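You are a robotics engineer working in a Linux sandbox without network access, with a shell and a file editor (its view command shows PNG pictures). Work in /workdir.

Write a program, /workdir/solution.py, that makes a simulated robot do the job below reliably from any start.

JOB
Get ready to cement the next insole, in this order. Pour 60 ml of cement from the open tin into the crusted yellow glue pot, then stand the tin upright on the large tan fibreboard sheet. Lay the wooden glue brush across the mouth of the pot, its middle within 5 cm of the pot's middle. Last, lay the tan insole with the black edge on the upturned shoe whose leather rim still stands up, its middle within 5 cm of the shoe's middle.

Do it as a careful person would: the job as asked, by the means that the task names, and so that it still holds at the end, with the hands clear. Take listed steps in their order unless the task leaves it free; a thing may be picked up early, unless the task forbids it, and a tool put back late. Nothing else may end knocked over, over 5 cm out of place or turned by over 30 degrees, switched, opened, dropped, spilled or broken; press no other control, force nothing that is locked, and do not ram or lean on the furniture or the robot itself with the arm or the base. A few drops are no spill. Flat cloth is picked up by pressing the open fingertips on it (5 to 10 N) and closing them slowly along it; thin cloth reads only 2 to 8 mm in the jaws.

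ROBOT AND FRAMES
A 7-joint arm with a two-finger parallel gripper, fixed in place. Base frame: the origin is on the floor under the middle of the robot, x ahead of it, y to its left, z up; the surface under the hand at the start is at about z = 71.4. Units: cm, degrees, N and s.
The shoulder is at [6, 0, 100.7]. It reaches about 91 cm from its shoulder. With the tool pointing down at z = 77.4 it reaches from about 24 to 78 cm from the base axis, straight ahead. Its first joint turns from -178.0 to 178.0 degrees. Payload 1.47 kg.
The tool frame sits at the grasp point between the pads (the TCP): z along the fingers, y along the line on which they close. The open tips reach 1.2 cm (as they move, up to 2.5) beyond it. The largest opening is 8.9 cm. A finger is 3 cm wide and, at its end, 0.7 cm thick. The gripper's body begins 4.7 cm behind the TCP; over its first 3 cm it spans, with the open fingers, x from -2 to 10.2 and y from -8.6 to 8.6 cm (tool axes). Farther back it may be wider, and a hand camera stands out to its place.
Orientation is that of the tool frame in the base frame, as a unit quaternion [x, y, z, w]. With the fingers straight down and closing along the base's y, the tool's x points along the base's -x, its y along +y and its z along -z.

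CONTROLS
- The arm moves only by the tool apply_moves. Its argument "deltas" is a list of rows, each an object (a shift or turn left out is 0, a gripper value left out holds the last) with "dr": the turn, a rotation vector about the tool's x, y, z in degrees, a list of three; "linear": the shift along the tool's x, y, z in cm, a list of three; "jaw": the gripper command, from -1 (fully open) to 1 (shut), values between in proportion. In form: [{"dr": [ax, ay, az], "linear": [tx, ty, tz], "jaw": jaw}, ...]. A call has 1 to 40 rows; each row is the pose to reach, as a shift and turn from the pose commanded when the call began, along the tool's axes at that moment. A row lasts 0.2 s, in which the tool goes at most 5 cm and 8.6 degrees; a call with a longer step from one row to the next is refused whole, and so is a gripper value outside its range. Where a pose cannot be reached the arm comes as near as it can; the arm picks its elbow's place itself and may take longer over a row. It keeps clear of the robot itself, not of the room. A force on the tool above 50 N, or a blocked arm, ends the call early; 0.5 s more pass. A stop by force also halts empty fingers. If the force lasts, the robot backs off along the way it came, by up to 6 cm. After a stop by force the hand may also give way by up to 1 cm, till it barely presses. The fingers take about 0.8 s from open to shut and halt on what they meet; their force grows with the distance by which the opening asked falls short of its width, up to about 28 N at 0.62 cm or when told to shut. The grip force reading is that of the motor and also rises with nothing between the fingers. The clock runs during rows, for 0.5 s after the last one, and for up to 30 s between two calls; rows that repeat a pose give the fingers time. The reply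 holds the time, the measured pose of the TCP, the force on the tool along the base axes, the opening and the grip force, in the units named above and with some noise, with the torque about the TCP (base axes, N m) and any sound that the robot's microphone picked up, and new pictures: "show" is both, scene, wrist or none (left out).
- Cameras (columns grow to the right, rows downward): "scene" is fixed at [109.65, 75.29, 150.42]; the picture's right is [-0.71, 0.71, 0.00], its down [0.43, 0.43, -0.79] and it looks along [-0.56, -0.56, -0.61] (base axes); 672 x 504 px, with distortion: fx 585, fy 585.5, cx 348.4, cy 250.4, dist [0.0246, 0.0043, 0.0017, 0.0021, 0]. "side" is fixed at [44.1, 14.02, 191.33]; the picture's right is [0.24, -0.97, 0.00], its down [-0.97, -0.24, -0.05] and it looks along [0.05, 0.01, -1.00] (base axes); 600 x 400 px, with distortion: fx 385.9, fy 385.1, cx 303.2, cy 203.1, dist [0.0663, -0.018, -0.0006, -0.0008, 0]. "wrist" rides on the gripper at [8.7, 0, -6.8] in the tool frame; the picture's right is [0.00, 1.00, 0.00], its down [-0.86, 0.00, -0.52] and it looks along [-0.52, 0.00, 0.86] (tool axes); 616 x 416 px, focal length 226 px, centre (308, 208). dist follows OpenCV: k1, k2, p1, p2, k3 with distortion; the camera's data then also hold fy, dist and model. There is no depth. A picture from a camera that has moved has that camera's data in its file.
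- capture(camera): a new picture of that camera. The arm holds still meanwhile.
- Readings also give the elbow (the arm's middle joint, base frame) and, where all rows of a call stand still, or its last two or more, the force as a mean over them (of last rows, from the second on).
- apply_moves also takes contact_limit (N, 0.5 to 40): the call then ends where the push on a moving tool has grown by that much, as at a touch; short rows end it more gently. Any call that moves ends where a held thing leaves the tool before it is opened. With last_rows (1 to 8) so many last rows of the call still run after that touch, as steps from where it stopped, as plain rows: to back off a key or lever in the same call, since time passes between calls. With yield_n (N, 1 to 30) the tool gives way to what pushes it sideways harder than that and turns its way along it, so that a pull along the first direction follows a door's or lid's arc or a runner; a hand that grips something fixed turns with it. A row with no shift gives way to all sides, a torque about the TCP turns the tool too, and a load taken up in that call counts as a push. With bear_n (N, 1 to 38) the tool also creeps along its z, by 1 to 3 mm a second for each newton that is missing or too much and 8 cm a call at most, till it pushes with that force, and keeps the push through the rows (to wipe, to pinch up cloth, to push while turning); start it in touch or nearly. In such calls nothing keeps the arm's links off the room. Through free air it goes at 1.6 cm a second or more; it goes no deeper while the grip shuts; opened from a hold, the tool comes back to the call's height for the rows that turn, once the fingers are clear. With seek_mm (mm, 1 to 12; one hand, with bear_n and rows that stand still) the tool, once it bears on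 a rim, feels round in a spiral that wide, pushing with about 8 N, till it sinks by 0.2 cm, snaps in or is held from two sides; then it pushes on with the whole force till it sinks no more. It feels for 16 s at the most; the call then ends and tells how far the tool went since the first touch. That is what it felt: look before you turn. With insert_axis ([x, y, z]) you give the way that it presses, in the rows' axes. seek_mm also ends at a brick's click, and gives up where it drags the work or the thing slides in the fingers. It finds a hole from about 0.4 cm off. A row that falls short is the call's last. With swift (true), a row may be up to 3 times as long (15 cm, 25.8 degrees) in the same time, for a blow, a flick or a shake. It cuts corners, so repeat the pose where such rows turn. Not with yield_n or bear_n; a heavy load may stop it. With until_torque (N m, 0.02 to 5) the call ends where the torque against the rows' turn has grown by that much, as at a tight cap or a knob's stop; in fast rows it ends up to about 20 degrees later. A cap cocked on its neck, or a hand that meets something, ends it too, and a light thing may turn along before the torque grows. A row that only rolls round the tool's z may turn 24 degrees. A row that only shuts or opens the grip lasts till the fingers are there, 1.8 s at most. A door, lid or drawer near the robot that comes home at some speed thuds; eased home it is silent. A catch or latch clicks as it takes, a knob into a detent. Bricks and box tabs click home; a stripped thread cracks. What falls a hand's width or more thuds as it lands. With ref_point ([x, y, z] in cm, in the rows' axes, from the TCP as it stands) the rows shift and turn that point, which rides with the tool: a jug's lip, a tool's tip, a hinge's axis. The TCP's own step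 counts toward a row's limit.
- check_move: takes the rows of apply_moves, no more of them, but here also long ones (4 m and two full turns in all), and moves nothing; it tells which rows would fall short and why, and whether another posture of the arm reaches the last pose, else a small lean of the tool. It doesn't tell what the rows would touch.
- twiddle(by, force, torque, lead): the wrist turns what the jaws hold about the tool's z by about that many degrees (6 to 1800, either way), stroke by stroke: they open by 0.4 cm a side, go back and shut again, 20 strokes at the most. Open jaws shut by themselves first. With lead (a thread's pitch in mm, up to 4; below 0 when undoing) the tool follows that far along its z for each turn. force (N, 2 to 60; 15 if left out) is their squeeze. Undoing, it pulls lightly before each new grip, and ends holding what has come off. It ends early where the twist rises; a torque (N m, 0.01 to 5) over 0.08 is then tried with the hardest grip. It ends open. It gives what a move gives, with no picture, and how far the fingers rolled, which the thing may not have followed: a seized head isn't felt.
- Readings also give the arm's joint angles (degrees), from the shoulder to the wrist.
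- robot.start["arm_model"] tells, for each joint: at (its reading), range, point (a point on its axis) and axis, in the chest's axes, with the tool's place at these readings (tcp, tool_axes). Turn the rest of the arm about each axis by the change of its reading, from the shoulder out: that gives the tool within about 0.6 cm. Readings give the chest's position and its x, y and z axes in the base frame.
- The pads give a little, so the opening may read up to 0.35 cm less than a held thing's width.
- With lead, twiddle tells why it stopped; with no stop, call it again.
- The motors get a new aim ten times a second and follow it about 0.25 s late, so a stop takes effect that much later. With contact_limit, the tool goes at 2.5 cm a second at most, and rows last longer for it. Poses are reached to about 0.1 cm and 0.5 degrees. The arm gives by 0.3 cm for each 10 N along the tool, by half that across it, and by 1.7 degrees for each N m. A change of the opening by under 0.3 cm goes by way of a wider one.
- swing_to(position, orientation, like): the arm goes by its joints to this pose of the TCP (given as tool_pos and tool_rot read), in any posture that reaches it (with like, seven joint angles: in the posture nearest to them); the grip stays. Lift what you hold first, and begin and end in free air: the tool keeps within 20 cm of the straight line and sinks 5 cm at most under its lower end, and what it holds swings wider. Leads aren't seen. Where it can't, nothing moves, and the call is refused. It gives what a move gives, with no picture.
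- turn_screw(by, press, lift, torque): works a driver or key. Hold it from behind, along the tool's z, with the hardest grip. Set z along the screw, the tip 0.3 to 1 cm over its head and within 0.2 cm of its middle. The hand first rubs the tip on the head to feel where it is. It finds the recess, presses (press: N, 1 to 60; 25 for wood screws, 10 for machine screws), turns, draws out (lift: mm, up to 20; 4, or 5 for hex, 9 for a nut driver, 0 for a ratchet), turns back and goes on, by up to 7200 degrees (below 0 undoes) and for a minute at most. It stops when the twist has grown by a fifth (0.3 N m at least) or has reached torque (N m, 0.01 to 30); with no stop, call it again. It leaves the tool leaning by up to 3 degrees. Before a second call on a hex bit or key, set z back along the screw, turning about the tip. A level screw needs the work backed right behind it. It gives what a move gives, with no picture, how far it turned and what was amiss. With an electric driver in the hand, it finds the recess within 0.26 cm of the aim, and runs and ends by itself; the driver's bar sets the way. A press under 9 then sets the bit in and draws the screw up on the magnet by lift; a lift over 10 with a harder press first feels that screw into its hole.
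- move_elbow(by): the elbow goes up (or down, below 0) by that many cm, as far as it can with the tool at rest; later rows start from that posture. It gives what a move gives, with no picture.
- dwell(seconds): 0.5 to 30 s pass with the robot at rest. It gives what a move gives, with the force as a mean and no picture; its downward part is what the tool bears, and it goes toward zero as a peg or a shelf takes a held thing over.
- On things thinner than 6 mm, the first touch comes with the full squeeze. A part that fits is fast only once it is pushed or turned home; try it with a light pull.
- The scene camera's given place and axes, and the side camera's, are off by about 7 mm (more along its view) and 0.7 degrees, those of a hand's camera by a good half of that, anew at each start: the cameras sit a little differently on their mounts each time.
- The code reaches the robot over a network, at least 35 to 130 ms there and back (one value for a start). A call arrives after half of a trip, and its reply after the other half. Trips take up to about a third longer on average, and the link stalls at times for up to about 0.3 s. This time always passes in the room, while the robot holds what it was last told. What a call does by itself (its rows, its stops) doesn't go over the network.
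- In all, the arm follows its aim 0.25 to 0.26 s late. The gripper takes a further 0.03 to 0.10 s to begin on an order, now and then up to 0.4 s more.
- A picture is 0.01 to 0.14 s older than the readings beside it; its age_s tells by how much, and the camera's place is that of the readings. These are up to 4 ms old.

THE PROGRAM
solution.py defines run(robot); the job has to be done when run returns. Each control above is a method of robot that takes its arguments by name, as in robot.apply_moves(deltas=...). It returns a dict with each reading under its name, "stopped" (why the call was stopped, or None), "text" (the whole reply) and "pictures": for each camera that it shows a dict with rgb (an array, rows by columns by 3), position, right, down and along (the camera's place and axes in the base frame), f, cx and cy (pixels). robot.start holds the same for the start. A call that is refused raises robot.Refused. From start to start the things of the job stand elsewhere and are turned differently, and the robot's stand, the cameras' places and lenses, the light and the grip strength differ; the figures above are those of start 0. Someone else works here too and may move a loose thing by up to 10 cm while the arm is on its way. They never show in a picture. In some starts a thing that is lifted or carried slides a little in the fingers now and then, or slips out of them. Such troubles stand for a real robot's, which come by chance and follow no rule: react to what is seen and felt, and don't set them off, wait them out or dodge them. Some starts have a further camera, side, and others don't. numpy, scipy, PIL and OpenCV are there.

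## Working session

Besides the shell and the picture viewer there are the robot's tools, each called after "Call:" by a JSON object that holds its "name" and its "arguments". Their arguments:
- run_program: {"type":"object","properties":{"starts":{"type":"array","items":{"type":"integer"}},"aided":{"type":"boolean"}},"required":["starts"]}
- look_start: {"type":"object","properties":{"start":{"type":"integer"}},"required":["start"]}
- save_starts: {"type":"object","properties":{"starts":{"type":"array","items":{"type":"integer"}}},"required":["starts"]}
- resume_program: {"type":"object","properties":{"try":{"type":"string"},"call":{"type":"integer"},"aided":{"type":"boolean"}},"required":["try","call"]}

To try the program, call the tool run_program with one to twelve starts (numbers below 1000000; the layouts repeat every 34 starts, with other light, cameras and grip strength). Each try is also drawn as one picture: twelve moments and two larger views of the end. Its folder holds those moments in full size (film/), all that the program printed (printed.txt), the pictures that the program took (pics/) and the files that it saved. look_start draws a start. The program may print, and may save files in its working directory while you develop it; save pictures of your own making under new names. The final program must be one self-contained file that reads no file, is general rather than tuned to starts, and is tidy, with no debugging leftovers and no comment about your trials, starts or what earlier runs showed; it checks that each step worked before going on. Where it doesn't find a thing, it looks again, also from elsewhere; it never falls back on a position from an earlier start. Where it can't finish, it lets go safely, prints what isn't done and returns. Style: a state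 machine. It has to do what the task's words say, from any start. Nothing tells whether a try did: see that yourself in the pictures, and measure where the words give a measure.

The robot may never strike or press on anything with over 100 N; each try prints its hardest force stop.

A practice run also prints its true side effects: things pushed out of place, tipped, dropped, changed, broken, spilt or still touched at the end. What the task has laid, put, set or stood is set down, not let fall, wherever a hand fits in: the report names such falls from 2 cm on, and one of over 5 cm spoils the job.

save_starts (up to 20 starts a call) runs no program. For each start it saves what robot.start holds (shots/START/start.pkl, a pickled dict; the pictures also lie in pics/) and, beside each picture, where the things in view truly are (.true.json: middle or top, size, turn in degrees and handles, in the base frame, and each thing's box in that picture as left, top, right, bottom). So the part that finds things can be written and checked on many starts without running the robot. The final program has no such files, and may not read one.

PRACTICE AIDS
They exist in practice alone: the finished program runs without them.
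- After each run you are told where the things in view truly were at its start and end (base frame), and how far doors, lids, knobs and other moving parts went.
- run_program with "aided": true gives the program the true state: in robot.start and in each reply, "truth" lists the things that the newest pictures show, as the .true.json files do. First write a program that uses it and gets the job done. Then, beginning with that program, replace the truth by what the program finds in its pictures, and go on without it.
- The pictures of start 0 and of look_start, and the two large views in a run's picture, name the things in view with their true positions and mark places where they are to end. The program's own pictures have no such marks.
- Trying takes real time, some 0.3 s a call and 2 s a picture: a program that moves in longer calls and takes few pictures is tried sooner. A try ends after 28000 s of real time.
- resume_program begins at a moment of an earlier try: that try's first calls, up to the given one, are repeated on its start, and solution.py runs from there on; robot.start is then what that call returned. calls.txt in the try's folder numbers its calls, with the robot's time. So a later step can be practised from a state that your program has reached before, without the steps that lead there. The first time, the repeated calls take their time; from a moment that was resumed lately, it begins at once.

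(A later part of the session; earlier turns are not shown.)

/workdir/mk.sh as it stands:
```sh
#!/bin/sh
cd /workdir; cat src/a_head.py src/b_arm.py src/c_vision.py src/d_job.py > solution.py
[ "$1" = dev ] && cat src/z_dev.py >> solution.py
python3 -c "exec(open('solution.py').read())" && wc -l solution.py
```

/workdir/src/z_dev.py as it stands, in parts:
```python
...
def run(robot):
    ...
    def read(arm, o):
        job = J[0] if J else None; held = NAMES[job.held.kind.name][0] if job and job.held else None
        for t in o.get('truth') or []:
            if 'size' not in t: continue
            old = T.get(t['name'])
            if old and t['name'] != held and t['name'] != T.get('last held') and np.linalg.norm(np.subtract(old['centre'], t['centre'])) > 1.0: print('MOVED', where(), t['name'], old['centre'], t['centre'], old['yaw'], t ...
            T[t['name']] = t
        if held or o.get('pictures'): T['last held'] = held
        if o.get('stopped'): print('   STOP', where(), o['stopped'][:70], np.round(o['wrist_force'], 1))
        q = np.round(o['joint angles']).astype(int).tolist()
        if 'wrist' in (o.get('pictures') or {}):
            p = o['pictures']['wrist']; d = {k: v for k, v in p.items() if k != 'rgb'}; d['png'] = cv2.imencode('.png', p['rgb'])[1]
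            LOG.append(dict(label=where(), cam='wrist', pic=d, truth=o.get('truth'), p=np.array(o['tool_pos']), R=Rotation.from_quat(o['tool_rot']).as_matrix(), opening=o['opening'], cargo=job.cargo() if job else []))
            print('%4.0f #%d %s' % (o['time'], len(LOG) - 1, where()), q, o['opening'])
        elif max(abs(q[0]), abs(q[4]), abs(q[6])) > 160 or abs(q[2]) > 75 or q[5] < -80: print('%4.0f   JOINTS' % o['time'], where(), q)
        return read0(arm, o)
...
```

```bash
cd /workdir && grep -E "LOW|MOVED|STOP|JOINTS|weigh|set_down|END|CRASH|: " runs/015_start15/log.txt; ls runs/015_start12 runs/015_start12/film; cat runs/015_start12/printed.txt | head -20
```

```text
MOVED pour/approach/travel black 28 cm right-foot rubber sole [65.5, 25.2, 74.6] [66.6, 27.5, 73.0] -36.0 -34.0
MOVED pour black 28 cm right-foot rubber sole [66.6, 27.5, 73.0] [65.5, 25.2, 74.6] -34.0 -36.0
MOVED pour black 28 cm right-foot rubber sole [65.5, 25.2, 74.6] [66.6, 27.5, 73.0] -36.0 -34.0
MOVED pour black 28 cm right-foot rubber sole [66.6, 27.5, 73.0] [65.5, 25.2, 74.6] -34.0 -36.0
MOVED pour black 28 cm right-foot rubber sole [65.5, 25.2, 74.6] [66.6, 27.5, 73.0] -36.0 -34.0
MOVED pour black 28 cm right-foot rubber sole [66.6, 27.5, 73.0] [65.5, 25.2, 74.6] -34.0 -36.0
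MOVED pour black 28 cm right-foot rubber sole [65.5, 25.2, 74.6] [66.6, 27.5, 73.0] -36.0 -34.0
      weigh 2.603 tilt 79.0 ml 0.0
MOVED pour black 28 cm right-foot rubber sole [66.6, 27.5, 73.0] [65.5, 25.2, 74.6] -34.0 -36.0
MOVED pour black 28 cm right-foot rubber sole [65.5, 25.2, 74.6] [66.6, 27.5, 73.0] -36.0 -34.0
MOVED pour black 28 cm right-foot rubber sole [66.6, 27.5, 73.0] [65.5, 25.2, 74.6] -34.0 -36.0
      weigh 2.310 tilt 79.0 ml 34.9
MOVED pour black 28 cm right-foot rubber sole [65.5, 25.2, 74.6] [66.6, 27.5, 73.0] -36.0 -34.0
MOVED pour black 28 cm right-foot rubber sole [66.6, 27.5, 73.0] [65.5, 25.2, 74.6] -34.0 -36.0
MOVED pour black 28 cm right-foot rubber sole [65.5, 25.2, 74.6] [66.6, 27.5, 73.0] -36.0 -34.0
MOVED pour black 28 cm right-foot rubber sole [66.6, 27.5, 73.0] [65.5, 25.2, 74.6] -34.0 -36.0
      weigh 2.090 tilt 81.6 ml 61.1
MOVED pour black 28 cm right-foot rubber sole [65.5, 25.2, 74.6] [66.6, 27.5, 73.0] -36.0 -34.0
MOVED stand_tin/approach/travel black 28 cm right-foot rubber sole [66.6, 27.5, 73.0] [65.5, 25.2, 74.6] -34.0 -36.0
MOVED stand_tin/approach/travel black 28 cm right-foot rubber sole [65.5, 25.2, 74.6] [66.6, 27.5, 73.0] -36.0 -34.0
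MOVED stand_tin/approach/travel black 28 cm right-foot rubber sole [66.6, 27.5, 73.0] [65.5, 25.2, 74.6] -34.0 -36.0
MOVED stand_tin/approach/travel black 28 cm right-foot rubber sole [65.5, 25.2, 74.6] [66.6, 27.5, 73.0] -36.0 -34.0
MOVED stand_tin black 28 cm right-foot rubber sole [66.6, 27.5, 73.0] [65.5, 25.2, 74.6] -34.0 -36.0
MOVED stand_tin black 28 cm right-foot rubber sole [65.5, 25.2, 74.6] [66.6, 27.5, 73.0] -36.0 -34.0
      set_down lean 9 gap 3.6 hold [-0.1, -2.7, 0.9]
   STOP stand_tin/set_down stopped in row 12: the force on the tool changed by as much as was ask [-0.7  0.8 -1.7]
MOVED take_brush/take/approach/travel black 28 cm right-foot rubber sole [66.6, 27.5, 73.0] [65.5, 25.2, 74.6] -34.0 -36.0
   STOP take_brush/take stopped in row 8: the force on the tool changed by as much as was aske [-1.   0.2  1.7]
MOVED lay_brush/approach/travel black 28 cm right-foot rubber sole [65.5, 25.2, 74.6] [66.6, 27.5, 73.0] -36.0 -34.0
MOVED lay_brush black 28 cm right-foot rubber sole [66.6, 27.5, 73.0] [65.5, 25.2, 74.6] -34.0 -36.0
MOVED lay_brush black 28 cm right-foot rubber sole [65.5, 25.2, 74.6] [66.6, 27.5, 73.0] -36.0 -34.0
      set_down lean 5 gap 2.2 hold [-0.6, -0.1, 2.6]
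   STOP lay_brush/set_down stopped in row 13: the force on the tool changed by as much as was ask [-0.7  0.   0.7]
MOVED lay_brush/travel black 28 cm right-foot rubber sole [66.6, 27.5, 73.0] [65.5, 25.2, 74.6] -34.0 -36.0
MOVED lay_brush/travel black 28 cm right-foot rubber sole [65.5, 25.2, 74.6] [66.6, 27.5, 73.0] -36.0 -34.0
MOVED take_insole/take/approach/travel black 28 cm right-foot rubber sole [66.6, 27.5, 73.0] [65.5, 25.2, 74.6] -34.0 -36.0
MOVED take_insole/take/approach/travel black 28 cm right-foot rubber sole [65.5, 25.2, 74.6] [66.6, 27.5, 73.0] -36.0 -34.0
MOVED take_insole/take black 28 cm right-foot rubber sole [66.6, 27.5, 73.0] [65.5, 25.2, 74.6] -34.0 -36.0
MOVED take_insole/take black 28 cm right-foot rubber sole [65.5, 25.2, 74.6] [66.6, 27.5, 73.0] -36.0 -34.0
MOVED take_insole/take black 28 cm right-foot rubber sole [66.6, 27.5, 73.0] [65.5, 25.2, 74.6] -34.0 -36.0
MOVED take_insole/take black 28 cm right-foot rubber sole [65.5, 25.2, 74.6] [66.6, 27.5, 73.0] -36.0 -34.0
MOVED take_insole/take black 28 cm right-foot rubber sole [66.6, 27.5, 73.0] [65.5, 25.2, 74.6] -34.0 -36.0
MOVED take_insole/take black 28 cm right-foot rubber sole [65.5, 25.2, 74.6] [66.6, 27.5, 73.0] -36.0 -34.0
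MOVED take_insole/take black 28 cm right-foot rubber sole [66.6, 27.5, 73.0] [65.5, 25.2, 74.6] -34.0 -36.0
MOVED take_insole/take black 28 cm right-foot rubber sole [65.5, 25.2, 74.6] [66.6, 27.5, 73.0] -36.0 -34.0
MOVED take_insole/take black 28 cm right-foot rubber sole [66.6, 27.5, 73.0] [65.5, 25.2, 74.6] -34.0 -36.0
MOVED take_insole/take black 28 cm right-foot rubber sole [65.5, 25.2, 74.6] [66.6, 27.5, 73.0] -36.0 -34.0
MOVED take_insole/take black 28 cm right-foot rubber sole [66.6, 27.5, 73.0] [65.5, 25.2, 74.6] -34.0 -36.0
MOVED take_insole/take black 28 cm right-foot rubber sole [65.5, 25.2, 74.6] [66.6, 27.5, 73.0] -36.0 -34.0
      set_down lean 18 gap 36.8 hold [-3.1, -0.4, 2.0]
END cement tin [52.3, 62.4, 77.7] -93.0 0
END yellow glue pot [52.5, 48.3, 75.3] -120.0 0
END tan fibreboard sheet [54.5, 65.6, 72.1] -90.0 0
END glue brush [51.7, 49.4, 79.0] -48.0 0
END leather-backed tan insole [85.4, 2.9, 84.9] 88.0 1
END cemented black shoe [85.0, 3.0, 78.4] 90.0 1
runs/015_start12:
calls.txt
film
film.png
log.pkl
log.txt
pics
printed.txt
solution.py

runs/015_start12/film:
00_0s.png
01_14s.png
02_57s.png
03_71s.png
04_86s.png
05_125s.png
06_196s.png
07_262s.png
08_308s.png
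09_357s.png
10_424s.png
11_470s.png
```

```bash
cd /workdir && python3 - <<'E'
s=open('src/z_dev.py').read()
s=s.replace("if 'size' not in t: continue","if 'size' not in t or t['name'] not in [n for n, _ in NAMES.values()]: continue")
open('src/z_dev.py','w').write(s)
E
./mk.sh dev
cat > dev/brief.sh <<'E'
#!/bin/sh
# usage: brief.sh RUN
for d in /workdir/runs/$1_start*; do echo "== $(basename $d)"; grep -E "LOW|MOVED|JOINTS|CRASH|Error|^[a-z_]+: |Not done|Done" $d/log.txt | cut -c1-150; grep weigh $d/log.txt | awk '{printf "%s@%s ", $6, $4} END {print ""}'; done
E
chmod +x dev/brief.sh
```

```text
1077 solution.py
```

Call:
{"name": "run_program", "arguments": {"starts": [110,113,116,118,119,120,121,122,123,124,125,126], "aided": true}}

```text
start 110: the program ran to its end; ended at 470 s after 78 calls; force stops 0; side effects: none; picture: runs/016_start110/film.png
truly, at the start (base frame, cm): cement tin middle [49.4, -17.6, 77.6], turned -63.0 degrees; yellow glue pot middle [52.5, 43.3, 75.3], turned -120.0 degrees; tan fibreboard sheet middle [54.5, 60.6, 72.1], turned -90.0 degrees; glue brush middle [45.9, 9.4, 72.4], turned -90.0 degrees; leather-backed tan insole middle [61.6, 15.0, 75.3], turned -75.0 degrees; cemented black shoe middle [85.0, -2.0, 78.4], turned 90.0 degrees; blue lighter middle [51.8, 31.5, 72.5], turned -70.0 degrees; red wire end middle [48.5, 36.1, 72.1], turned -90.0 degrees; curved fibreboard strip middle [50.3, 15.4, 72.2], turned -90.0 degrees; bent red copper wire middle [55.4, 24.5, 72.3], turned -89.0 degrees; clear plastic bag middle [58.9, 37.2, 73.2]; black 28 cm right-foot rubber sole middle [65.5, 20.2, 74.6], turned -36.0 degrees; plain tan insole middle [62.9, 15.6, 74.3], turned -102.0 degrees;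 wide fibreboard strip middle [60.3, 16.7, 72.1], turned -90.0 degrees; packet of tacks middle [58.8, 12.0, 72.3], turned -62.0 degrees; black 28 cm right-foot rubber sole middle [66.6, 22.5, 73.0], turned -34.0 degrees
truly, at the end (base frame, cm): cement tin middle [52.9, 57.9, 77.7], turned -174.0 degrees; yellow glue pot middle [52.5, 43.3, 75.3], turned -120.0 degrees; tan fibreboard sheet middle [54.5, 60.6, 72.1], turned -90.0 degrees; glue brush middle [51.6, 44.5, 79.0], turned -53.0 degrees; leather-backed tan insole middle [85.4, -2.3, 84.9], turned 88.0 degrees; cemented black shoe middle [85.0, -2.0, 78.4], turned 90.0 degrees; cemented shoe right side margin middle [81.1, 3.1, 83.8], turned to 74.2 degrees (shut 0.0, open 72.0); cemented shoe right waist margin middle [82.7, -3.9, 83.6], turned to 68.5 degrees (shut 0.0, open 72.0); cemented shoe right quarter margin middle [82.2, -10.4, 83.6], turned to 72.9 degrees (shut 0.0, open 72.0); cemented shoe right toe margin middle [81.7, 9.0, 83.9], turned to 72.0 degrees (shut 0.0, open 72.0); cemented shoe left waist margin middle [88.3, -3.9, 83.6], turned to 72.0 degrees (shut 0.0, open 72.0); cemented shoe right heel corner margin middle [82.6, -14.5, 83.6], turned to 72.0 degrees (shut 0.0, open 72.0); cemented shoe left side margin middle [89.1, 3.1, 83.8], turned to 71.3 degrees (shut 0.0, open 72.0); cemented shoe left quarter margin middle [88.0, -10.4, 83.6], turned to 71.5 degrees (shut 0.0, open 72.0); cemented shoe toe tip margin middle [84.7, 11.9, 83.9], turned to 72.0 degrees (shut 0.0, open 72.0); cemented shoe left toe margin middle [87.8, 9.0, 83.9], turned to 70.0 degrees (shut 0.0, open 72.0)
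truly, parts that move: lighter button slides from 0 (shut) to 4 (open) mm: -0 at the start, -0 to -0 on the way, -0 at the end; lasting pincers handle turns from 0 (shut) to 32 (open) degrees: 3.9 at the start, 3.9 to 3.9 on the way, 3.9 at the end; left stove knob turns from 0 (shut) to 150 (open) degrees: 0 at the start, 0 to 0 on the way, 0 at the end; tack pulling nippers handle turns from 0 (shut) to 32 (open) degrees: 4 at the start, 4 to 4 on the way, 4 at the end; cemented shoe right heel corner margin turns from 0 (shut) to 72 (open) degrees: 72 at the start, 72 to 72 on the way, 72 at the end; cemented shoe right quarter margin turns from 0 (shut) to 72 (open) degrees: 72 at the start, 72 to 72.9 on the way, 72.9 at the end; cemented shoe right toe margin turns from 0 (shut) to 72 (open) degrees: 72 at the start, 72 to 72 on the way, 72 at the end; cemented shoe right side margin turns from 0 (shut) to 72 (open) degrees: 72 at the start, 72 to 78.7 on the way, 74.2 at the end

start 113: the program ran to its end; ended at 471 s after 80 calls; force stops 0; side effects: none; picture: runs/016_start113/film.png
truly, at the start (base frame, cm): cement tin middle [45.5, -8.4, 77.5], turned -111.0 degrees; yellow glue pot middle [47.5, 48.3, 75.3], turned -120.0 degrees; tan fibreboard sheet middle [49.5, 65.6, 72.1], turned -90.0 degrees; glue brush middle [40.9, 14.4, 72.4], turned -90.0 degrees; leather-backed tan insole middle [56.6, 20.0, 75.3], turned -75.0 degrees; cemented black shoe middle [80.0, 3.0, 78.4], turned 90.0 degrees; red wire end middle [43.5, 41.1, 72.1], turned -90.0 degrees; blue lighter middle [46.8, 36.5, 72.5], turned -70.0 degrees; lighter button middle [47.4, 33.1, 72.6], slid to -0.0 (shut 0.0, open 0.4)
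truly, at the end (base frame, cm): cement tin middle [47.8, 62.8, 77.7], turned 138.0 degrees; yellow glue pot middle [47.5, 48.3, 75.3], turned -120.0 degrees; tan fibreboard sheet middle [49.5, 65.6, 72.1], turned -90.0 degrees; glue brush middle [46.7, 49.4, 79.0], turned -52.0 degrees; leather-backed tan insole middle [80.3, 2.8, 84.9], turned 88.0 degrees; cemented black shoe middle [80.0, 3.0, 78.4], turned 90.0 degrees; cemented shoe right side margin middle [76.1, 8.1, 83.8], turned to 72.0 degrees (shut 0.0, open 72.0); cemented shoe right waist margin middle [77.6, 1.1, 83.6], turned to 71.0 degrees (shut 0.0, open 72.0); cemented shoe right quarter margin middle [77.2, -5.4, 83.6], turned to 72.0 degrees (shut 0.0, open 72.0); cemented shoe right toe margin middle [76.7, 14.0, 83.9], turned to 72.0 degrees (shut 0.0, open 72.0); cemented shoe right heel corner margin middle [77.6, -9.5, 83.6], turned to 70.9 degrees (shut 0.0, open 72.0); cemented shoe left waist margin middle [83.3, 1.1, 83.6], turned to 72.0 degrees (shut 0.0, open 72.0); cemented shoe left quarter margin middle [83.0, -5.4, 83.6], turned to 72.0 degrees (shut 0.0, open 72.0); cemented shoe left side margin middle [84.1, 8.1, 83.8], turned to 70.3 degrees (shut 0.0, open 72.0); cemented shoe heel back margin middle [80.0, -11.0, 83.6], turned to 72.0 degrees (shut 0.0, open 72.0); cemented shoe toe tip margin middle [79.7, 16.9, 83.9], turned to 72.0 degrees (shut 0.0, open 72.0)
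truly, parts that move: lighter button slides from 0 (shut) to 4 (open) mm: -0 at the start, -0 to -0 on the way, -0 at the end; cemented shoe right side margin turns from 0 (shut) to 72 (open) degrees: 72 at the start, 72 to 72 on the way, 72 at the end; lasting pincers handle turns from 0 (shut) to 32 (open) degrees: 3.9 at the start, 3.9 to 3.9 on the way, 3.9 at the end; cemented shoe right quarter margin turns from 0 (shut) to 72 (open) degrees: 72 at the start, 72 to 72 on the way, 72 at the end; cemented shoe right heel corner margin turns from 0 (shut) to 72 (open) degrees: 72 at the start, 70.9 to 72 on the way, 70.9 at the end; cemented shoe right waist margin turns from 0 (shut) to 72 (open) degrees: 72 at the start, 71 to 72 on the way, 71 at the end; left stove knob turns from 0 (shut) to 150 (open) degrees: 0 at the start, 0 to 0 on the way, 0 at the end; tack pulling nippers handle turns from 0 (shut) to 32 (open) degrees: 4 at the start, 4 to 4 on the way, 4 at the end

start 116: the program ran to its end; ended at 28 s after 9 calls; force stops 0; side effects: none; picture: runs/016_start116/film.png
truly, at the start (base frame, cm): cement tin middle [44.1, -20.4, 77.6], turned 177.0 degrees; yellow glue pot middle [47.5, 48.3, 75.3], turned -120.0 degrees; tan fibreboard sheet middle [49.5, 65.6, 72.1], turned -90.0 degrees; glue brush middle [40.9, 14.4, 72.4], turned -90.0 degrees; leather-backed tan insole middle [56.6, 20.0, 75.3], turned -75.0 degrees; cemented black shoe middle [80.0, 3.0, 78.4], turned 90.0 degrees; plain tan insole middle [57.9, 20.6, 74.3], turned -102.0 degrees; curved fibreboard strip middle [45.3, 20.4, 72.2], turned -90.0 degrees; black 28 cm right-foot rubber sole middle [60.5, 25.2, 74.6], turned -36.0 degrees;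 bent red copper wire middle [50.4, 29.5, 72.3], turned -89.0 degrees; packet of tacks middle [53.8, 17.0, 72.3], turned -62.0 degrees; lighter button middle [47.4, 33.1, 72.6], slid to -0.0 (shut 0.0, open 0.4); wide fibreboard strip middle [55.3, 21.7, 72.1], turned -90.0 degrees; fibreboard sliver middle [51.7, 9.9, 72.1], turned -90.0 degrees; black 28 cm right-foot rubber sole middle [61.6, 27.5, 73.0], turned -34.0 degrees; blue lighter middle [46.8, 36.5, 72.5], turned -70.0 degrees
truly, at the end (base frame, cm): cement tin middle [44.1, -20.4, 77.6], turned 177.0 degrees; yellow glue pot middle [47.5, 48.3, 75.3], turned -120.0 degrees; tan fibreboard sheet middle [49.5, 65.6, 72.1], turned -90.0 degrees; glue brush middle [40.9, 14.4, 72.4], turned -90.0 degrees; leather-backed tan insole middle [56.6, 20.0, 75.3], turned -75.0 degrees; cemented black shoe middle [80.0, 3.0, 78.4], turned 90.0 degrees; left stove knob middle [15.7, -23.9, 81.5], turned to 0.0 degrees (shut 0.0, open 150.0); tack pulling nippers middle [53.0, -28.8, 72.7], turned 95.0 degrees; tack pulling nippers handle middle [54.2, -27.3, 72.6], turned to 4.0 degrees (shut 0.0, open 32.0); taped round magnet middle [45.0, -45.0, 72.8], turned -90.0 degrees; green tin cap middle [60.0, -42.0, 72.8], turned -90.0 degrees; fibreboard chip middle [48.1, 3.4, 72.1], turned -90.0 degrees; lasting hammer middle [69.3, -32.3, 73.7], turned -82.0 degrees
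truly, parts that move: lighter button slides from 0 (shut) to 4 (open) mm: -0 at the start, -0 to -0 on the way, -0 at the end; cemented shoe right side margin turns from 0 (shut) to 72 (open) degrees: 72 at the start, 72 to 72 on the way, 72 at the end; cemented shoe right toe margin turns from 0 (shut) to 72 (open) degrees: 72 at the start, 72 to 72 on the way, 72 at the end; lasting pincers handle turns from 0 (shut) to 32 (open) degrees: 3.9 at the start, 3.9 to 3.9 on the way, 3.9 at the end; cemented shoe right waist margin turns from 0 (shut) to 72 (open) degrees: 72 at the start, 72 to 72 on the way, 72 at the end; cemented shoe right quarter margin turns from 0 (shut) to 72 (open) degrees: 72 at the start, 72 to 72 on the way, 72 at the end; cemented shoe right heel corner margin turns from 0 (shut) to 72 (open) degrees: 72 at the start, 72 to 72 on the way, 72 at the end; tack pulling nippers handle turns from 0 (shut) to 32 (open) degrees: 4 at the start, 4 to 4 on the way, 4 at the end

start 118: the program ran to its end; ended at 473 s after 80 calls; force stops 0; side effects: none; picture: runs/016_start118/film.png
truly, at the start (base frame, cm): cement tin middle [46.1, -3.7, 77.5], turned 12.0 degrees; yellow glue pot middle [47.5, 48.3, 75.3], turned -120.0 degrees; tan fibreboard sheet middle [49.5, 65.6, 72.1], turned -90.0 degrees; glue brush middle [40.9, 14.4, 72.4], turned -90.0 degrees; leather-backed tan insole middle [56.6, 20.0, 75.3], turned -75.0 degrees; cemented black shoe middle [80.0, 3.0, 78.4], turned 90.0 degrees
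truly, at the end (base frame, cm): cement tin middle [47.7, 62.9, 77.7], turned -104.0 degrees; yellow glue pot middle [47.5, 48.3, 75.3], turned -120.0 degrees; tan fibreboard sheet middle [49.5, 65.6, 72.1], turned -90.0 degrees; glue brush middle [46.2, 49.4, 79.0], turned -51.0 degrees; leather-backed tan insole middle [79.8, 3.0, 84.2], turned 92.0 degrees; cemented black shoe middle [80.0, 3.0, 78.4], turned 90.0 degrees; cemented shoe right side margin middle [76.1, 8.1, 83.8], turned to 72.1 degrees (shut 0.0, open 72.0); cemented shoe right waist margin middle [77.6, 1.1, 83.6], turned to 69.8 degrees (shut 0.0, open 72.0); cemented shoe right quarter margin middle [77.2, -5.4, 83.6], turned to 71.0 degrees (shut 0.0, open 72.0); cemented shoe right toe margin middle [76.7, 14.0, 83.9], turned to 72.0 degrees (shut 0.0, open 72.0); cemented shoe left waist margin middle [83.3, 1.1, 83.6], turned to 72.0 degrees (shut 0.0, open 72.0); cemented shoe right heel corner margin middle [77.6, -9.5, 83.6], turned to 72.0 degrees (shut 0.0, open 72.0); cemented shoe left side margin middle [84.2, 8.1, 83.8], turned to 72.6 degrees (shut 0.0, open 72.0); cemented shoe left quarter margin middle [83.1, -5.4, 83.6], turned to 72.9 degrees (shut 0.0, open 72.0); cemented shoe heel back margin middle [80.0, -11.0, 83.6], turned to 72.0 degrees (shut 0.0, open 72.0); cemented shoe toe tip margin middle [79.7, 16.9, 83.9], turned to 72.0 degrees (shut 0.0, open 72.0)
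truly, parts that move: lighter button slides from 0 (shut) to 4 (open) mm: -0 at the start, -0 to -0 on the way, -0 at the end; cemented shoe right toe margin turns from 0 (shut) to 72 (open) degrees: 72 at the start, 72 to 72 on the way, 72 at the end; lasting pincers handle turns from 0 (shut) to 32 (open) degrees: 3.9 at the start, 3.9 to 3.9 on the way, 3.9 at the end; cemented shoe right quarter margin turns from 0 (shut) to 72 (open) degrees: 72 at the start, 71 to 72 on the way, 71 at the end; cemented shoe right side margin turns from 0 (shut) to 72 (open) degrees: 72 at the start, 72 to 72.1 on the way, 72.1 at the end; cemented shoe right waist margin turns from 0 (shut) to 72 (open) degrees: 72 at the start, 69.8 to 72 on the way, 69.8 at the end; cemented shoe right heel corner margin turns from 0 (shut) to 72 (open) degrees: 72 at the start, 72 to 72 on the way, 72 at the end; left stove knob turns from 0 (shut) to 150 (open) degrees: 0 at the start, 0 to 0 on the way, 0 at the end

start 119: the program ran to its end; ended at 551 s after 87 calls; force stops 0; side effects: none; picture: runs/016_start119/film.png
truly, at the start (base frame, cm): cement tin middle [51.2, -12.0, 77.5], turned 7.0 degrees; yellow glue pot middle [52.5, 43.3, 75.3], turned -120.0 degrees; tan fibreboard sheet middle [54.5, 60.6, 72.1], turned -90.0 degrees; glue brush middle [45.9, 9.4, 72.4], turned -90.0 degrees; leather-backed tan insole middle [61.6, 15.0, 75.3], turned -75.0 degrees; cemented black shoe middle [85.0, -2.0, 78.4], turned 90.0 degrees; curved fibreboard strip middle [50.3, 15.4, 72.2], turned -90.0 degrees; fibreboard chip middle [53.1, -1.6, 72.1], turned -90.0 degrees; fibreboard sliver middle [56.7, 4.9, 72.1], turned -90.0 degrees; packet of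 tacks middle [58.8, 12.0, 72.3], turned -62.0 degrees; plain tan insole middle [62.9, 15.6, 74.3], turned -102.0 degrees; bent red copper wire middle [55.4, 24.5, 72.3], turned -89.0 degrees; short fibreboard strip middle [61.7, 4.3, 72.1], turned -90.0 degrees
truly, at the end (base frame, cm): cement tin middle [53.0, 58.5, 77.7], turned -109.0 degrees; yellow glue pot middle [52.5, 43.3, 75.3], turned -120.0 degrees; tan fibreboard sheet middle [54.5, 60.6, 72.1], turned -90.0 degrees; glue brush middle [52.1, 43.9, 79.0], turned -48.0 degrees; leather-backed tan insole middle [85.3, -1.8, 84.9], turned 89.0 degrees; cemented black shoe middle [85.0, -2.0, 78.4], turned 90.0 degrees; cemented shoe right side margin middle [81.1, 3.1, 83.8], turned to 72.5 degrees (shut 0.0, open 72.0); cemented shoe right waist margin middle [82.6, -3.9, 83.6], turned to 68.8 degrees (shut 0.0, open 72.0); cemented shoe right quarter margin middle [82.2, -10.4, 83.6], turned to 71.4 degrees (shut 0.0, open 72.0); cemented shoe right toe margin middle [81.7, 9.0, 83.9], turned to 72.0 degrees (shut 0.0, open 72.0); cemented shoe left waist margin middle [88.3, -3.9, 83.6], turned to 72.0 degrees (shut 0.0, open 72.0); cemented shoe right heel corner margin middle [82.6, -14.5, 83.6], turned to 72.0 degrees (shut 0.0, open 72.0); cemented shoe left side margin middle [89.1, 3.1, 83.8], turned to 69.2 degrees (shut 0.0, open 72.0); cemented shoe left quarter margin middle [88.0, -10.4, 83.6], turned to 72.0 degrees (shut 0.0, open 72.0); cemented shoe toe tip margin middle [84.7, 11.9, 83.9], turned to 72.0 degrees (shut 0.0, open 72.0); cemented shoe left toe margin middle [87.8, 9.0, 83.9], turned to 72.1 degrees (shut 0.0, open 72.0)
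truly, parts that move: lighter button slides from 0 (shut) to 4 (open) mm: -0 at the start, -0 to -0 on the way, -0 at the end; lasting pincers handle turns from 0 (shut) to 32 (open) degrees: 3.9 at the start, 3.9 to 3.9 on the way, 3.9 at the end; left stove knob turns from 0 (shut) to 150 (open) degrees: 0 at the start, 0 to 0 on the way, 0 at the end; tack pulling nippers handle turns from 0 (shut) to 32 (open) degrees: 4 at the start, 4 to 4 on the way, 4 at the end; cemented shoe right quarter margin turns from 0 (shut) to 72 (open) degrees: 72 at the start, 71.4 to 72 on the way, 71.4 at the end; cemented shoe right heel corner margin turns from 0 (shut) to 72 (open) degrees: 72 at the start, 72 to 72 on the way, 72 at the end; cemented shoe right waist margin turns from 0 (shut) to 72 (open) degrees: 72 at the start, 68.8 to 72 on the way, 68.8 at the end; cemented shoe right toe margin turns from 0 (shut) to 72 (open) degrees: 72 at the start, 72 to 72 on the way, 72 at the end

start 120: the program ran to its end; ended at 547 s after 84 calls; force stops 0; side effects: none; picture: runs/016_start120/film.png
truly, at the start (base frame, cm): cement tin middle [49.8, -15.8, 77.5], turned 94.0 degrees; yellow glue pot middle [52.5, 38.3, 75.3], turned -120.0 degrees; tan fibreboard sheet middle [54.5, 55.6, 72.1], turned -90.0 degrees; glue brush middle [45.9, 4.4, 72.4], turned -90.0 degrees; leather-backed tan insole middle [61.6, 10.0, 75.3], turned -75.0 degrees; cemented black shoe middle [85.0, -7.0, 78.4], turned 90.0 degrees; fibreboard chip middle [53.1, -6.6, 72.1], turned -90.0 degrees; fibreboard sliver middle [56.7, -0.1, 72.1], turned -90.0 degrees; left stove knob middle [20.7, -33.9, 81.5], turned to 0.0 degrees (shut 0.0, open 150.0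); short fibreboard strip middle [61.7, -0.7, 72.1], turned -90.0 degrees; lasting pincers middle [64.7, -11.9, 72.7], turned 82.0 degrees
truly, at the end (base frame, cm): cement tin middle [54.4, 55.2, 77.7], turned -18.0 degrees; yellow glue pot middle [52.5, 38.3, 75.3], turned -120.0 degrees; tan fibreboard sheet middle [54.5, 55.6, 72.1], turned -90.0 degrees; glue brush middle [52.0, 38.9, 79.0], turned -46.0 degrees; leather-backed tan insole middle [85.4, -6.8, 84.9], turned 88.0 degrees; cemented black shoe middle [85.0, -7.0, 78.4], turned 90.0 degrees; cemented shoe right side margin middle [81.1, -1.9, 83.8], turned to 72.0 degrees (shut 0.0, open 72.0); cemented shoe right waist margin middle [82.6, -8.9, 83.6], turned to 69.9 degrees (shut 0.0, open 72.0); cemented shoe right toe margin middle [81.7, 4.0, 83.9], turned to 72.0 degrees (shut 0.0, open 72.0); cemented shoe right quarter margin middle [82.2, -15.4, 83.6], turned to 72.0 degrees (shut 0.0, open 72.0); cemented shoe left waist margin middle [88.3, -8.9, 83.6], turned to 72.0 degrees (shut 0.0, open 72.0); cemented shoe left side margin middle [89.2, -1.9, 83.8], turned to 71.8 degrees (shut 0.0, open 72.0); cemented shoe right heel corner margin middle [82.6, -19.5, 83.6], turned to 72.0 degrees (shut 0.0, open 72.0); cemented shoe toe tip margin middle [84.7, 6.9, 83.9], turned to 72.0 degrees (shut 0.0, open 72.0); cemented shoe left toe margin middle [87.8, 4.0, 83.9], turned to 72.1 degrees (shut 0.0, open 72.0); cemented shoe left quarter margin middle [88.0, -15.4, 83.6], turned to 71.6 degrees (shut 0.0, open 72.0)
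truly, parts that move: left stove knob turns from 0 (shut) to 150 (open) degrees: 0 at the start, 0 to 0 on the way, 0 at the end; lasting pincers handle turns from 0 (shut) to 32 (open) degrees: 3.9 at the start, 3.9 to 3.9 on the way, 3.9 at the end; lighter button slides from 0 (shut) to 4 (open) mm: -0 at the start, -0 to -0 on the way, -0 at the end; cemented shoe right side margin turns from 0 (shut) to 72 (open) degrees: 72 at the start, 72 to 72 on the way, 72 at the end; tack pulling nippers handle turns from 0 (shut) to 32 (open) degrees: 4 at the start, 4 to 4 on the way, 4 at the end; cemented shoe right quarter margin turns from 0 (shut) to 72 (open) degrees: 72 at the start, 72 to 72 on the way, 72 at the end; cemented shoe right heel corner margin turns from 0 (shut) to 72 (open) degrees: 72 at the start, 72 to 72 on the way, 72 at the end; cemented shoe right waist margin turns from 0 (shut) to 72 (open) degrees: 72 at the start, 69.9 to 72 on the way, 69.9 at the end

start 121: the program ran to its end; ended at 550 s after 87 calls; force stops 0; side effects: none; picture: runs/016_start121/film.png
truly, at the start (base frame, cm): cement tin middle [49.5, -9.6, 77.6], turned 167.0 degrees; yellow glue pot middle [52.5, 48.3, 75.3], turned -120.0 degrees; tan fibreboard sheet middle [54.5, 65.6, 72.1], turned -90.0 degrees; glue brush middle [45.9, 14.4, 72.4], turned -90.0 degrees; leather-backed tan insole middle [61.6, 20.0, 75.3], turned -75.0 degrees; cemented black shoe middle [85.0, 3.0, 78.4], turned 90.0 degrees; fibreboard chip middle [53.1, 3.4, 72.1], turned -90.0 degrees; fibreboard sliver middle [56.7, 9.9, 72.1], turned -90.0 degrees; curved fibreboard strip middle [50.3, 20.4, 72.2], turned -90.0 degrees; packet of tacks middle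 [58.8, 17.0, 72.3], turned -62.0 degrees; short fibreboard strip middle [61.7, 9.3, 72.1], turned -90.0 degrees; plain tan insole middle [62.9, 20.6, 74.3], turned -102.0 degrees; lasting pincers middle [64.7, -1.9, 72.7], turned 82.0 degrees; wide fibreboard strip middle [60.3, 21.7, 72.1], turned -90.0 degrees; bent red copper wire middle [55.4, 29.5, 72.3], turned -89.0 degrees; lasting pincers handle middle [66.1, -0.7, 72.6], turned to 3.9 degrees (shut 0.0, open 32.0)
truly, at the end (base frame, cm): cement tin middle [52.7, 63.1, 77.7], turned 51.0 degrees; yellow glue pot middle [52.5, 48.3, 75.3], turned -120.0 degrees; tan fibreboard sheet middle [54.5, 65.6, 72.1], turned -90.0 degrees; glue brush middle [51.9, 48.9, 79.0], turned -49.0 degrees; leather-backed tan insole middle [85.3, 2.8, 84.9], turned 89.0 degrees; cemented black shoe middle [85.0, 3.0, 78.4], turned 90.0 degrees; cemented shoe right side margin middle [81.1, 8.1, 83.8], turned to 74.2 degrees (shut 0.0, open 72.0); cemented shoe right waist margin middle [82.6, 1.1, 83.6], turned to 68.9 degrees (shut 0.0, open 72.0); cemented shoe right quarter margin middle [82.2, -5.4, 83.6], turned to 73.3 degrees (shut 0.0, open 72.0); cemented shoe right toe margin middle [81.7, 14.0, 83.9], turned to 72.0 degrees (shut 0.0, open 72.0); cemented shoe left waist margin middle [88.3, 1.1, 83.6], turned to 72.0 degrees (shut 0.0, open 72.0); cemented shoe right heel corner margin middle [82.6, -9.5, 83.6], turned to 72.0 degrees (shut 0.0, open 72.0); cemented shoe left side margin middle [89.1, 8.1, 83.8], turned to 70.4 degrees (shut 0.0, open 72.0); cemented shoe left quarter margin middle [88.1, -5.4, 83.6], turned to 73.3 degrees (shut 0.0, open 72.0); cemented shoe heel back margin middle [85.0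, -11.0, 83.6], turned to 72.0 degrees (shut 0.0, open 72.0); cemented shoe toe tip margin middle [84.7, 16.9, 83.9], turned to 72.0 degrees (shut 0.0, open 72.0)
truly, parts that move: lasting pincers handle turns from 0 (shut) to 32 (open) degrees: 3.9 at the start, 3.8 to 3.9 on the way, 3.8 at the end; lighter button slides from 0 (shut) to 4 (open) mm: -0 at the start, -0 to -0 on the way, -0 at the end; left stove knob turns from 0 (shut) to 150 (open) degrees: 0 at the start, 0 to 0 on the way, 0 at the end; cemented shoe right quarter margin turns from 0 (shut) to 72 (open) degrees: 72 at the start, 72 to 73.3 on the way, 73.3 at the end; tack pulling nippers handle turns from 0 (shut) to 32 (open) degrees: 4 at the start, 4 to 4 on the way, 4 at the end; cemented shoe right heel corner margin turns from 0 (shut) to 72 (open) degrees: 72 at the start, 72 to 72 on the way, 72 at the end; cemented shoe right waist margin turns from 0 (shut) to 72 (open) degrees: 72 at the start, 68.9 to 72 on the way, 68.9 at the end; cemented shoe right toe margin turns from 0 (shut) to 72 (open) degrees: 72 at the start, 72 to 72 on the way, 72 at the end

start 122: the program ran to its end; ended at 474 s after 80 calls; force stops 0; side effects: none; picture: runs/016_start122/film.png
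truly, at the start (base frame, cm): cement tin middle [49.8, -16.9, 77.5], turned -74.0 degrees; yellow glue pot middle [52.5, 43.3, 75.3], turned -120.0 degrees; tan fibreboard sheet middle [54.5, 60.6, 72.1], turned -90.0 degrees; glue brush middle [45.9, 9.4, 72.4], turned -90.0 degrees; leather-backed tan insole middle [61.6, 15.0, 75.3], turned -75.0 degrees; cemented black shoe middle [85.0, -2.0, 78.4], turned 90.0 degrees
truly, at the end (base frame, cm): cement tin middle [52.7, 58.0, 77.7], turned -180.0 degrees; yellow glue pot middle [52.5, 43.3, 75.3], turned -120.0 degrees; tan fibreboard sheet middle [54.5, 60.6, 72.1], turned -90.0 degrees; glue brush middle [52.1, 44.0, 79.0], turned -47.0 degrees; leather-backed tan insole middle [84.9, -2.1, 84.2], turned 90.0 degrees; cemented black shoe middle [85.0, -2.0, 78.4], turned 90.0 degrees; cemented shoe right side margin middle [81.1, 3.1, 83.8], turned to 71.9 degrees (shut 0.0, open 72.0); cemented shoe right waist margin middle [82.6, -3.9, 83.6], turned to 70.1 degrees (shut 0.0, open 72.0); cemented shoe right quarter margin middle [82.2, -10.4, 83.6], turned to 72.0 degrees (shut 0.0, open 72.0); cemented shoe right toe margin middle [81.7, 9.0, 83.9], turned to 72.0 degrees (shut 0.0, open 72.0); cemented shoe left waist margin middle [88.3, -3.9, 83.6], turned to 72.0 degrees (shut 0.0, open 72.0); cemented shoe right heel corner margin middle [82.6, -14.5, 83.6], turned to 72.0 degrees (shut 0.0, open 72.0); cemented shoe left side margin middle [89.2, 3.1, 83.8], turned to 72.0 degrees (shut 0.0, open 72.0); cemented shoe left quarter margin middle [88.1, -10.4, 83.6], turned to 73.2 degrees (shut 0.0, open 72.0); cemented shoe toe tip margin middle [84.7, 11.9, 83.9], turned to 72.0 degrees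 (shut 0.0, open 72.0); cemented shoe left toe margin middle [87.8, 9.0, 83.9], turned to 72.3 degrees (shut 0.0, open 72.0)
truly, parts that move: lighter button slides from 0 (shut) to 4 (open) mm: -0 at the start, -0 to -0 on the way, -0 at the end; lasting pincers handle turns from 0 (shut) to 32 (open) degrees: 3.9 at the start, 3.8 to 3.9 on the way, 3.8 at the end; left stove knob turns from 0 (shut) to 150 (open) degrees: 0 at the start, 0 to 0 on the way, 0 at the end; tack pulling nippers handle turns from 0 (shut) to 32 (open) degrees: 4 at the start, 4 to 4 on the way, 4 at the end; cemented shoe right heel corner margin turns from 0 (shut) to 72 (open) degrees: 72 at the start, 72 to 72 on the way, 72 at the end; cemented shoe right quarter margin turns from 0 (shut) to 72 (open) degrees: 72 at the start, 72 to 72 on the way, 72 at the end; cemented shoe right toe margin turns from 0 (shut) to 72 (open) degrees: 72 at the start, 72 to 72 on the way, 72 at the end; cemented shoe right side margin turns from 0 (shut) to 72 (open) degrees: 72 at the start, 71.9 to 72 on the way, 71.9 at the end

start 123: the program ran to its end; ended at 357 s after 42 calls; force stops 0; side effects: cement tin was dropped, not set down; picture: runs/016_start123/film.png
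truly, at the start (base frame, cm): cement tin middle [52.0, -8.9, 77.5], turned -20.0 degrees; yellow glue pot middle [52.5, 43.3, 75.3], turned -120.0 degrees; tan fibreboard sheet middle [54.5, 60.6, 72.1], turned -90.0 degrees; glue brush middle [45.9, 9.4, 72.4], turned -90.0 degrees; leather-backed tan insole middle [61.6, 15.0, 75.3], turned -75.0 degrees; cemented black shoe middle [85.0, -2.0, 78.4], turned 90.0 degrees; red wire end middle [48.5, 36.1, 72.1], turned -90.0 degrees; blue lighter middle [51.8, 31.5, 72.5], turned -70.0 degrees
truly, at the end (base frame, cm): cement tin middle [58.7, 65.0, 77.7], turned 86.0 degrees; yellow glue pot middle [52.4, 43.1, 75.3], turned -120.0 degrees; tan fibreboard sheet middle [54.0, 64.2, 72.1], turned -82.0 degrees; glue brush middle [45.9, 9.4, 72.4], turned -90.0 degrees; leather-backed tan insole middle [61.6, 15.0, 75.3], turned -75.0 degrees; cemented black shoe middle [85.0, -2.0, 78.4], turned 90.0 degrees; red wire end middle [48.5, 36.1, 72.1], turned -90.0 degrees; blue lighter middle [51.8, 31.5, 72.5], turned -70.0 degrees; lighter button middle [52.4, 28.1, 72.6], slid to -0.0 (shut 0.0, open 0.4); clear plastic bag middle [58.9, 37.3, 73.1]; bent red copper wire middle [55.4, 24.5, 72.3], turned -89.0 degrees; curved fibreboard strip middle [50.3, 15.4, 72.2], turned -90.0 degrees; taupe leather offcut middle [68.0, 42.6, 72.2], turned -90.0 degrees
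truly, parts that move: lighter button slides from 0 (shut) to 4 (open) mm: -0 at the start, -0 to -0 on the way, -0 at the end; lasting pincers handle turns from 0 (shut) to 32 (open) degrees: 3.9 at the start, 3.9 to 3.9 on the way, 3.9 at the end; left stove knob turns from 0 (shut) to 150 (open) degrees: 0 at the start, 0 to 0 on the way, 0 at the end; tack pulling nippers handle turns from 0 (shut) to 32 (open) degrees: 4 at the start, 4 to 4 on the way, 4 at the end; cemented shoe right quarter margin turns from 0 (shut) to 72 (open) degrees: 72 at the start, 72 to 72 on the way, 72 at the end; cemented shoe right heel corner margin turns from 0 (shut) to 72 (open) degrees: 72 at the start, 72 to 72 on the way, 72 at the end; cemented shoe right waist margin turns from 0 (shut) to 72 (open) degrees: 72 at the start, 72 to 72 on the way, 72 at the end; cemented shoe right side margin turns from 0 (shut) to 72 (open) degrees: 72 at the start, 72 to 72 on the way, 72 at the end

start 124: the program ran to its end; ended at 471 s after 81 calls; force stops 0; side effects: none; picture: runs/016_start124/film.png
truly, at the start (base frame, cm): cement tin middle [43.6, -15.4, 77.6], turned 95.0 degrees; yellow glue pot middle [47.5, 38.3, 75.3], turned -120.0 degrees; tan fibreboard sheet middle [49.5, 55.6, 72.1], turned -90.0 degrees; glue brush middle [40.9, 4.4, 72.4], turned -90.0 degrees; leather-backed tan insole middle [56.6, 10.0, 75.3], turned -75.0 degrees; cemented black shoe middle [80.0, -7.0, 78.4], turned 90.0 degrees; fibreboard chip middle [48.1, -6.6, 72.1], turned -90.0 degrees; lasting pincers middle [59.7, -11.9, 72.7], turned 82.0 degrees; fibreboard sliver middle [51.7, -0.1, 72.1], turned -90.0 degrees; lasting pincers handle middle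 [61.1, -10.7, 72.6], turned to 3.9 degrees (shut 0.0, open 32.0); short fibreboard strip middle [56.7, -0.7, 72.1], turned -90.0 degrees; cemented shoe right side margin middle [76.1, -1.9, 83.8], turned to 72.0 degrees (shut 0.0, open 72.0); cemented shoe right quarter margin middle [77.2, -15.4, 83.6], turned to 72.0 degrees (shut 0.0, open 72.0); cemented shoe right waist margin middle [77.6, -8.9, 83.6], turned to 72.0 degrees (shut 0.0, open 72.0); cemented shoe right heel corner margin middle [77.6, -19.5, 83.6], turned to 72.0 degrees (shut 0.0, open 72.0); packet of tacks middle [53.8, 7.0, 72.3], turned -62.0 degrees
truly, at the end (base frame, cm): cement tin middle [49.7, 55.4, 77.7], turned -13.0 degrees; yellow glue pot middle [47.5, 38.3, 75.3], turned -120.0 degrees; tan fibreboard sheet middle [49.5, 55.6, 72.1], turned -90.0 degrees; glue brush middle [46.8, 39.3, 79.0], turned -48.0 degrees; leather-backed tan insole middle [80.3, -6.7, 84.9], turned 89.0 degrees; cemented black shoe middle [80.0, -7.0, 78.4], turned 90.0 degrees; cemented shoe right side margin middle [76.1, -1.9, 83.8], turned to 74.3 degrees (shut 0.0, open 72.0); cemented shoe right waist margin middle [77.6, -8.9, 83.6], turned to 69.8 degrees (shut 0.0, open 72.0); cemented shoe right toe margin middle [76.7, 4.0, 83.9], turned to 72.0 degrees (shut 0.0, open 72.0); cemented shoe right quarter margin middle [77.2, -15.4, 83.6], turned to 72.0 degrees (shut 0.0, open 72.0); cemented shoe left waist margin middle [83.3, -8.9, 83.6], turned to 72.0 degrees (shut 0.0, open 72.0); cemented shoe left side margin middle [84.1, -1.9, 83.8], turned to 70.9 degrees (shut 0.0, open 72.0); cemented shoe right heel corner margin middle [77.6, -19.5, 83.6], turned to 72.0 degrees (shut 0.0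, open 72.0); cemented shoe toe tip margin middle [79.7, 6.9, 83.9], turned to 72.0 degrees (shut 0.0, open 72.0); cemented shoe left toe margin middle [82.8, 4.0, 83.9], turned to 72.3 degrees (shut 0.0, open 72.0); cemented shoe left quarter margin middle [83.0, -15.4, 83.6], turned to 71.8 degrees (shut 0.0, open 72.0)
truly, parts that move: lasting pincers handle turns from 0 (shut) to 32 (open) degrees: 3.9 at the start, 3.9 to 3.9 on the way, 3.9 at the end; cemented shoe right side margin turns from 0 (shut) to 72 (open) degrees: 72 at the start, 72 to 74.4 on the way, 74.3 at the end; cemented shoe right quarter margin turns from 0 (shut) to 72 (open) degrees: 72 at the start, 72 to 72 on the way, 72 at the end; cemented shoe right waist margin turns from 0 (shut) to 72 (open) degrees: 72 at the start, 69.8 to 72 on the way, 69.8 at the end; cemented shoe right heel corner margin turns from 0 (shut) to 72 (open) degrees: 72 at the start, 72 to 72 on the way, 72 at the end; left stove knob turns from 0 (shut) to 150 (open) degrees: 0 at the start, 0 to 0 on the way, 0 at the end; lighter button slides from 0 (shut) to 4 (open) mm: -0 at the start, -0 to -0 on the way, -0 at the end; cemented shoe right toe margin turns from 0 (shut) to 72 (open) degrees: 72 at the start, 72 to 72 on the way, 72 at the end

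start 125: the program ran to its end; ended at 470 s after 79 calls; force stops 0; side effects: none; picture: runs/016_start125/film.png
truly, at the start (base frame, cm): cement tin middle [48.4, -19.2, 77.6], turned 83.0 degrees; yellow glue pot middle [52.5, 48.3, 75.3], turned -120.0 degrees; tan fibreboard sheet middle [54.5, 65.6, 72.1], turned -90.0 degrees; glue brush middle [45.9, 14.4, 72.4], turned -90.0 degrees; leather-backed tan insole middle [61.6, 20.0, 75.3], turned -75.0 degrees; cemented black shoe middle [85.0, 3.0, 78.4], turned 90.0 degrees; curved fibreboard strip middle [50.3, 20.4, 72.2], turned -90.0 degrees; fibreboard chip middle [53.1, 3.4, 72.1], turned -90.0 degrees; fibreboard sliver middle [56.7, 9.9, 72.1], turned -90.0 degrees
truly, at the end (base frame, cm): cement tin middle [52.5, 62.6, 77.7], turned -19.0 degrees; yellow glue pot middle [52.5, 48.3, 75.3], turned -120.0 degrees; tan fibreboard sheet middle [54.5, 65.6, 72.1], turned -90.0 degrees; glue brush middle [51.7, 49.0, 79.0], turned -49.0 degrees; leather-backed tan insole middle [85.4, 2.9, 84.9], turned 87.0 degrees; cemented black shoe middle [85.0, 3.0, 78.4], turned 90.0 degrees; cemented shoe right side margin middle [81.1, 8.1, 83.8], turned to 72.5 degrees (shut 0.0, open 72.0); cemented shoe right waist margin middle [82.6, 1.1, 83.6], turned to 71.4 degrees (shut 0.0, open 72.0); cemented shoe right quarter margin middle [82.2, -5.4, 83.6], turned to 71.5 degrees (shut 0.0, open 72.0); cemented shoe right toe margin middle [81.7, 14.0, 83.9], turned to 72.0 degrees (shut 0.0, open 72.0); cemented shoe right heel corner margin middle [82.6, -9.5, 83.6], turned to 70.9 degrees (shut 0.0, open 72.0); cemented shoe left waist margin middle [88.3, 1.1, 83.6],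 turned to 72.0 degrees (shut 0.0, open 72.0); cemented shoe heel back margin middle [85.0, -11.0, 83.6], turned to 72.0 degrees (shut 0.0, open 72.0); cemented shoe toe tip margin middle [84.7, 16.9, 83.9], turned to 72.0 degrees (shut 0.0, open 72.0); cemented shoe left heel corner margin middle [87.4, -9.5, 83.6], turned to 72.0 degrees (shut 0.0, open 72.0); lasting pincers handle middle [66.1, -0.7, 72.6], turned to 3.9 degrees (shut 0.0, open 32.0)
truly, parts that move: lighter button slides from 0 (shut) to 4 (open) mm: -0 at the start, -0 to -0 on the way, -0 at the end; lasting pincers handle turns from 0 (shut) to 32 (open) degrees: 3.9 at the start, 3.9 to 3.9 on the way, 3.9 at the end; left stove knob turns from 0 (shut) to 150 (open) degrees: 0 at the start, 0 to 0 on the way, 0 at the end; cemented shoe right side margin turns from 0 (shut) to 72 (open) degrees: 72 at the start, 72 to 72.5 on the way, 72.5 at the end; tack pulling nippers handle turns from 0 (shut) to 32 (open) degrees: 4 at the start, 4 to 4 on the way, 4 at the end; cemented shoe right heel corner margin turns from 0 (shut) to 72 (open) degrees: 72 at the start, 70.9 to 72 on the way, 70.9 at the end; cemented shoe right waist margin turns from 0 (shut) to 72 (open) degrees: 72 at the start, 71.4 to 72 on the way, 71.4 at the end; cemented shoe right toe margin turns from 0 (shut) to 72 (open) degrees: 72 at the start, 72 to 72 on the way, 72 at the end

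start 126: the program ran to its end; ended at 549 s after 87 calls; force stops 0; side effects: none; picture: runs/016_start126/film.png
truly, at the start (base frame, cm): cement tin middle [49.4, -15.3, 77.5], turned -179.0 degrees; yellow glue pot middle [47.5, 38.3, 75.3], turned -120.0 degrees; tan fibreboard sheet middle [49.5, 55.6, 72.1], turned -90.0 degrees; glue brush middle [40.9, 4.4, 72.4], turned -90.0 degrees; leather-backed tan insole middle [56.6, 10.0, 75.3], turned -75.0 degrees; cemented black shoe middle [80.0, -7.0, 78.4], turned 90.0 degrees; fibreboard chip middle [48.1, -6.6, 72.1], turned -90.0 degrees; fibreboard sliver middle [51.7, -0.1, 72.1], turned -90.0 degrees; curved fibreboard strip middle [45.3, 10.4, 72.2], turned -90.0 degrees; packet of tacks middle [53.8, 7.0, 72.3], turned -62.0 degrees; plain tan insole middle [57.9, 10.6, 74.3], turned -102.0 degrees; short fibreboard strip middle [56.7, -0.7, 72.1], turned -90.0 degrees; lasting pincers middle [59.7, -11.9, 72.7], turned 82.0 degrees; wide fibreboard strip middle [55.3, 11.7, 72.1], turned -90.0 degrees; black 28 cm right-foot rubber sole middle [60.5, 15.2, 74.6], turned -36.0 degrees; cemented shoe right side margin middle [76.1, -1.9, 83.8], turned to 72.0 degrees (shut 0.0, open 72.0)
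truly, at the end (base frame, cm): cement tin middle [49.6, 55.3, 77.7], turned 65.0 degrees; yellow glue pot middle [47.5, 38.3, 75.3], turned -120.0 degrees; tan fibreboard sheet middle [49.5, 55.6, 72.1], turned -90.0 degrees; glue brush middle [47.3, 38.4, 79.0], turned -47.0 degrees; leather-backed tan insole middle [80.0, -6.8, 84.8], turned 90.0 degrees; cemented black shoe middle [80.0, -7.0, 78.4], turned 90.0 degrees; cemented shoe right side margin middle [76.1, -1.9, 83.8], turned to 73.5 degrees (shut 0.0, open 72.0); cemented shoe right waist margin middle [77.6, -8.9, 83.6], turned to 71.7 degrees (shut 0.0, open 72.0); cemented shoe right toe margin middle [76.7, 4.0, 83.9], turned to 72.0 degrees (shut 0.0, open 72.0); cemented shoe right quarter margin middle [77.2, -15.4, 83.6], turned to 70.5 degrees (shut 0.0, open 72.0); cemented shoe left waist margin middle [83.3, -8.9, 83.6], turned to 72.0 degrees (shut 0.0, open 72.0); cemented shoe left side margin middle [84.2, -1.9, 83.8], turned to 71.8 degrees (shut 0.0, open 72.0); cemented shoe toe tip margin middle [79.7, 6.9, 83.9], turned to 72.0 degrees (shut 0.0, open 72.0); cemented shoe right heel corner margin middle [77.6, -19.5, 83.6], turned to 72.0 degrees (shut 0.0, open 72.0); cemented shoe left toe margin middle [82.8, 4.0, 83.9], turned to 71.7 degrees (shut 0.0, open 72.0); cemented shoe left quarter margin middle [83.0, -15.4, 83.6], turned to 72.3 degrees (shut 0.0, open 72.0)
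truly, parts that move: cemented shoe right side margin turns from 0 (shut) to 72 (open) degrees: 72 at the start, 71.2 to 73.5 on the way, 73.5 at the end; lighter button slides from 0 (shut) to 4 (open) mm: -0 at the start, -0 to -0 on the way, -0 at the end; cemented shoe right toe margin turns from 0 (shut) to 72 (open) degrees: 72 at the start, 72 to 72 on the way, 72 at the end; lasting pincers handle turns from 0 (shut) to 32 (open) degrees: 3.9 at the start, 3.9 to 4 on the way, 4 at the end; cemented shoe right quarter margin turns from 0 (shut) to 72 (open) degrees: 72 at the start, 70.5 to 72 on the way, 70.5 at the end; cemented shoe right waist margin turns from 0 (shut) to 72 (open) degrees: 72 at the start, 71.7 to 72 on the way, 71.7 at the end; cemented shoe right heel corner margin turns from 0 (shut) to 72 (open) degrees: 72 at the start, 72 to 72 on the way, 72 at the end; left stove knob turns from 0 (shut) to 150 (open) degrees: 0 at the start, 0 to 0 on the way, 0 at the end
```

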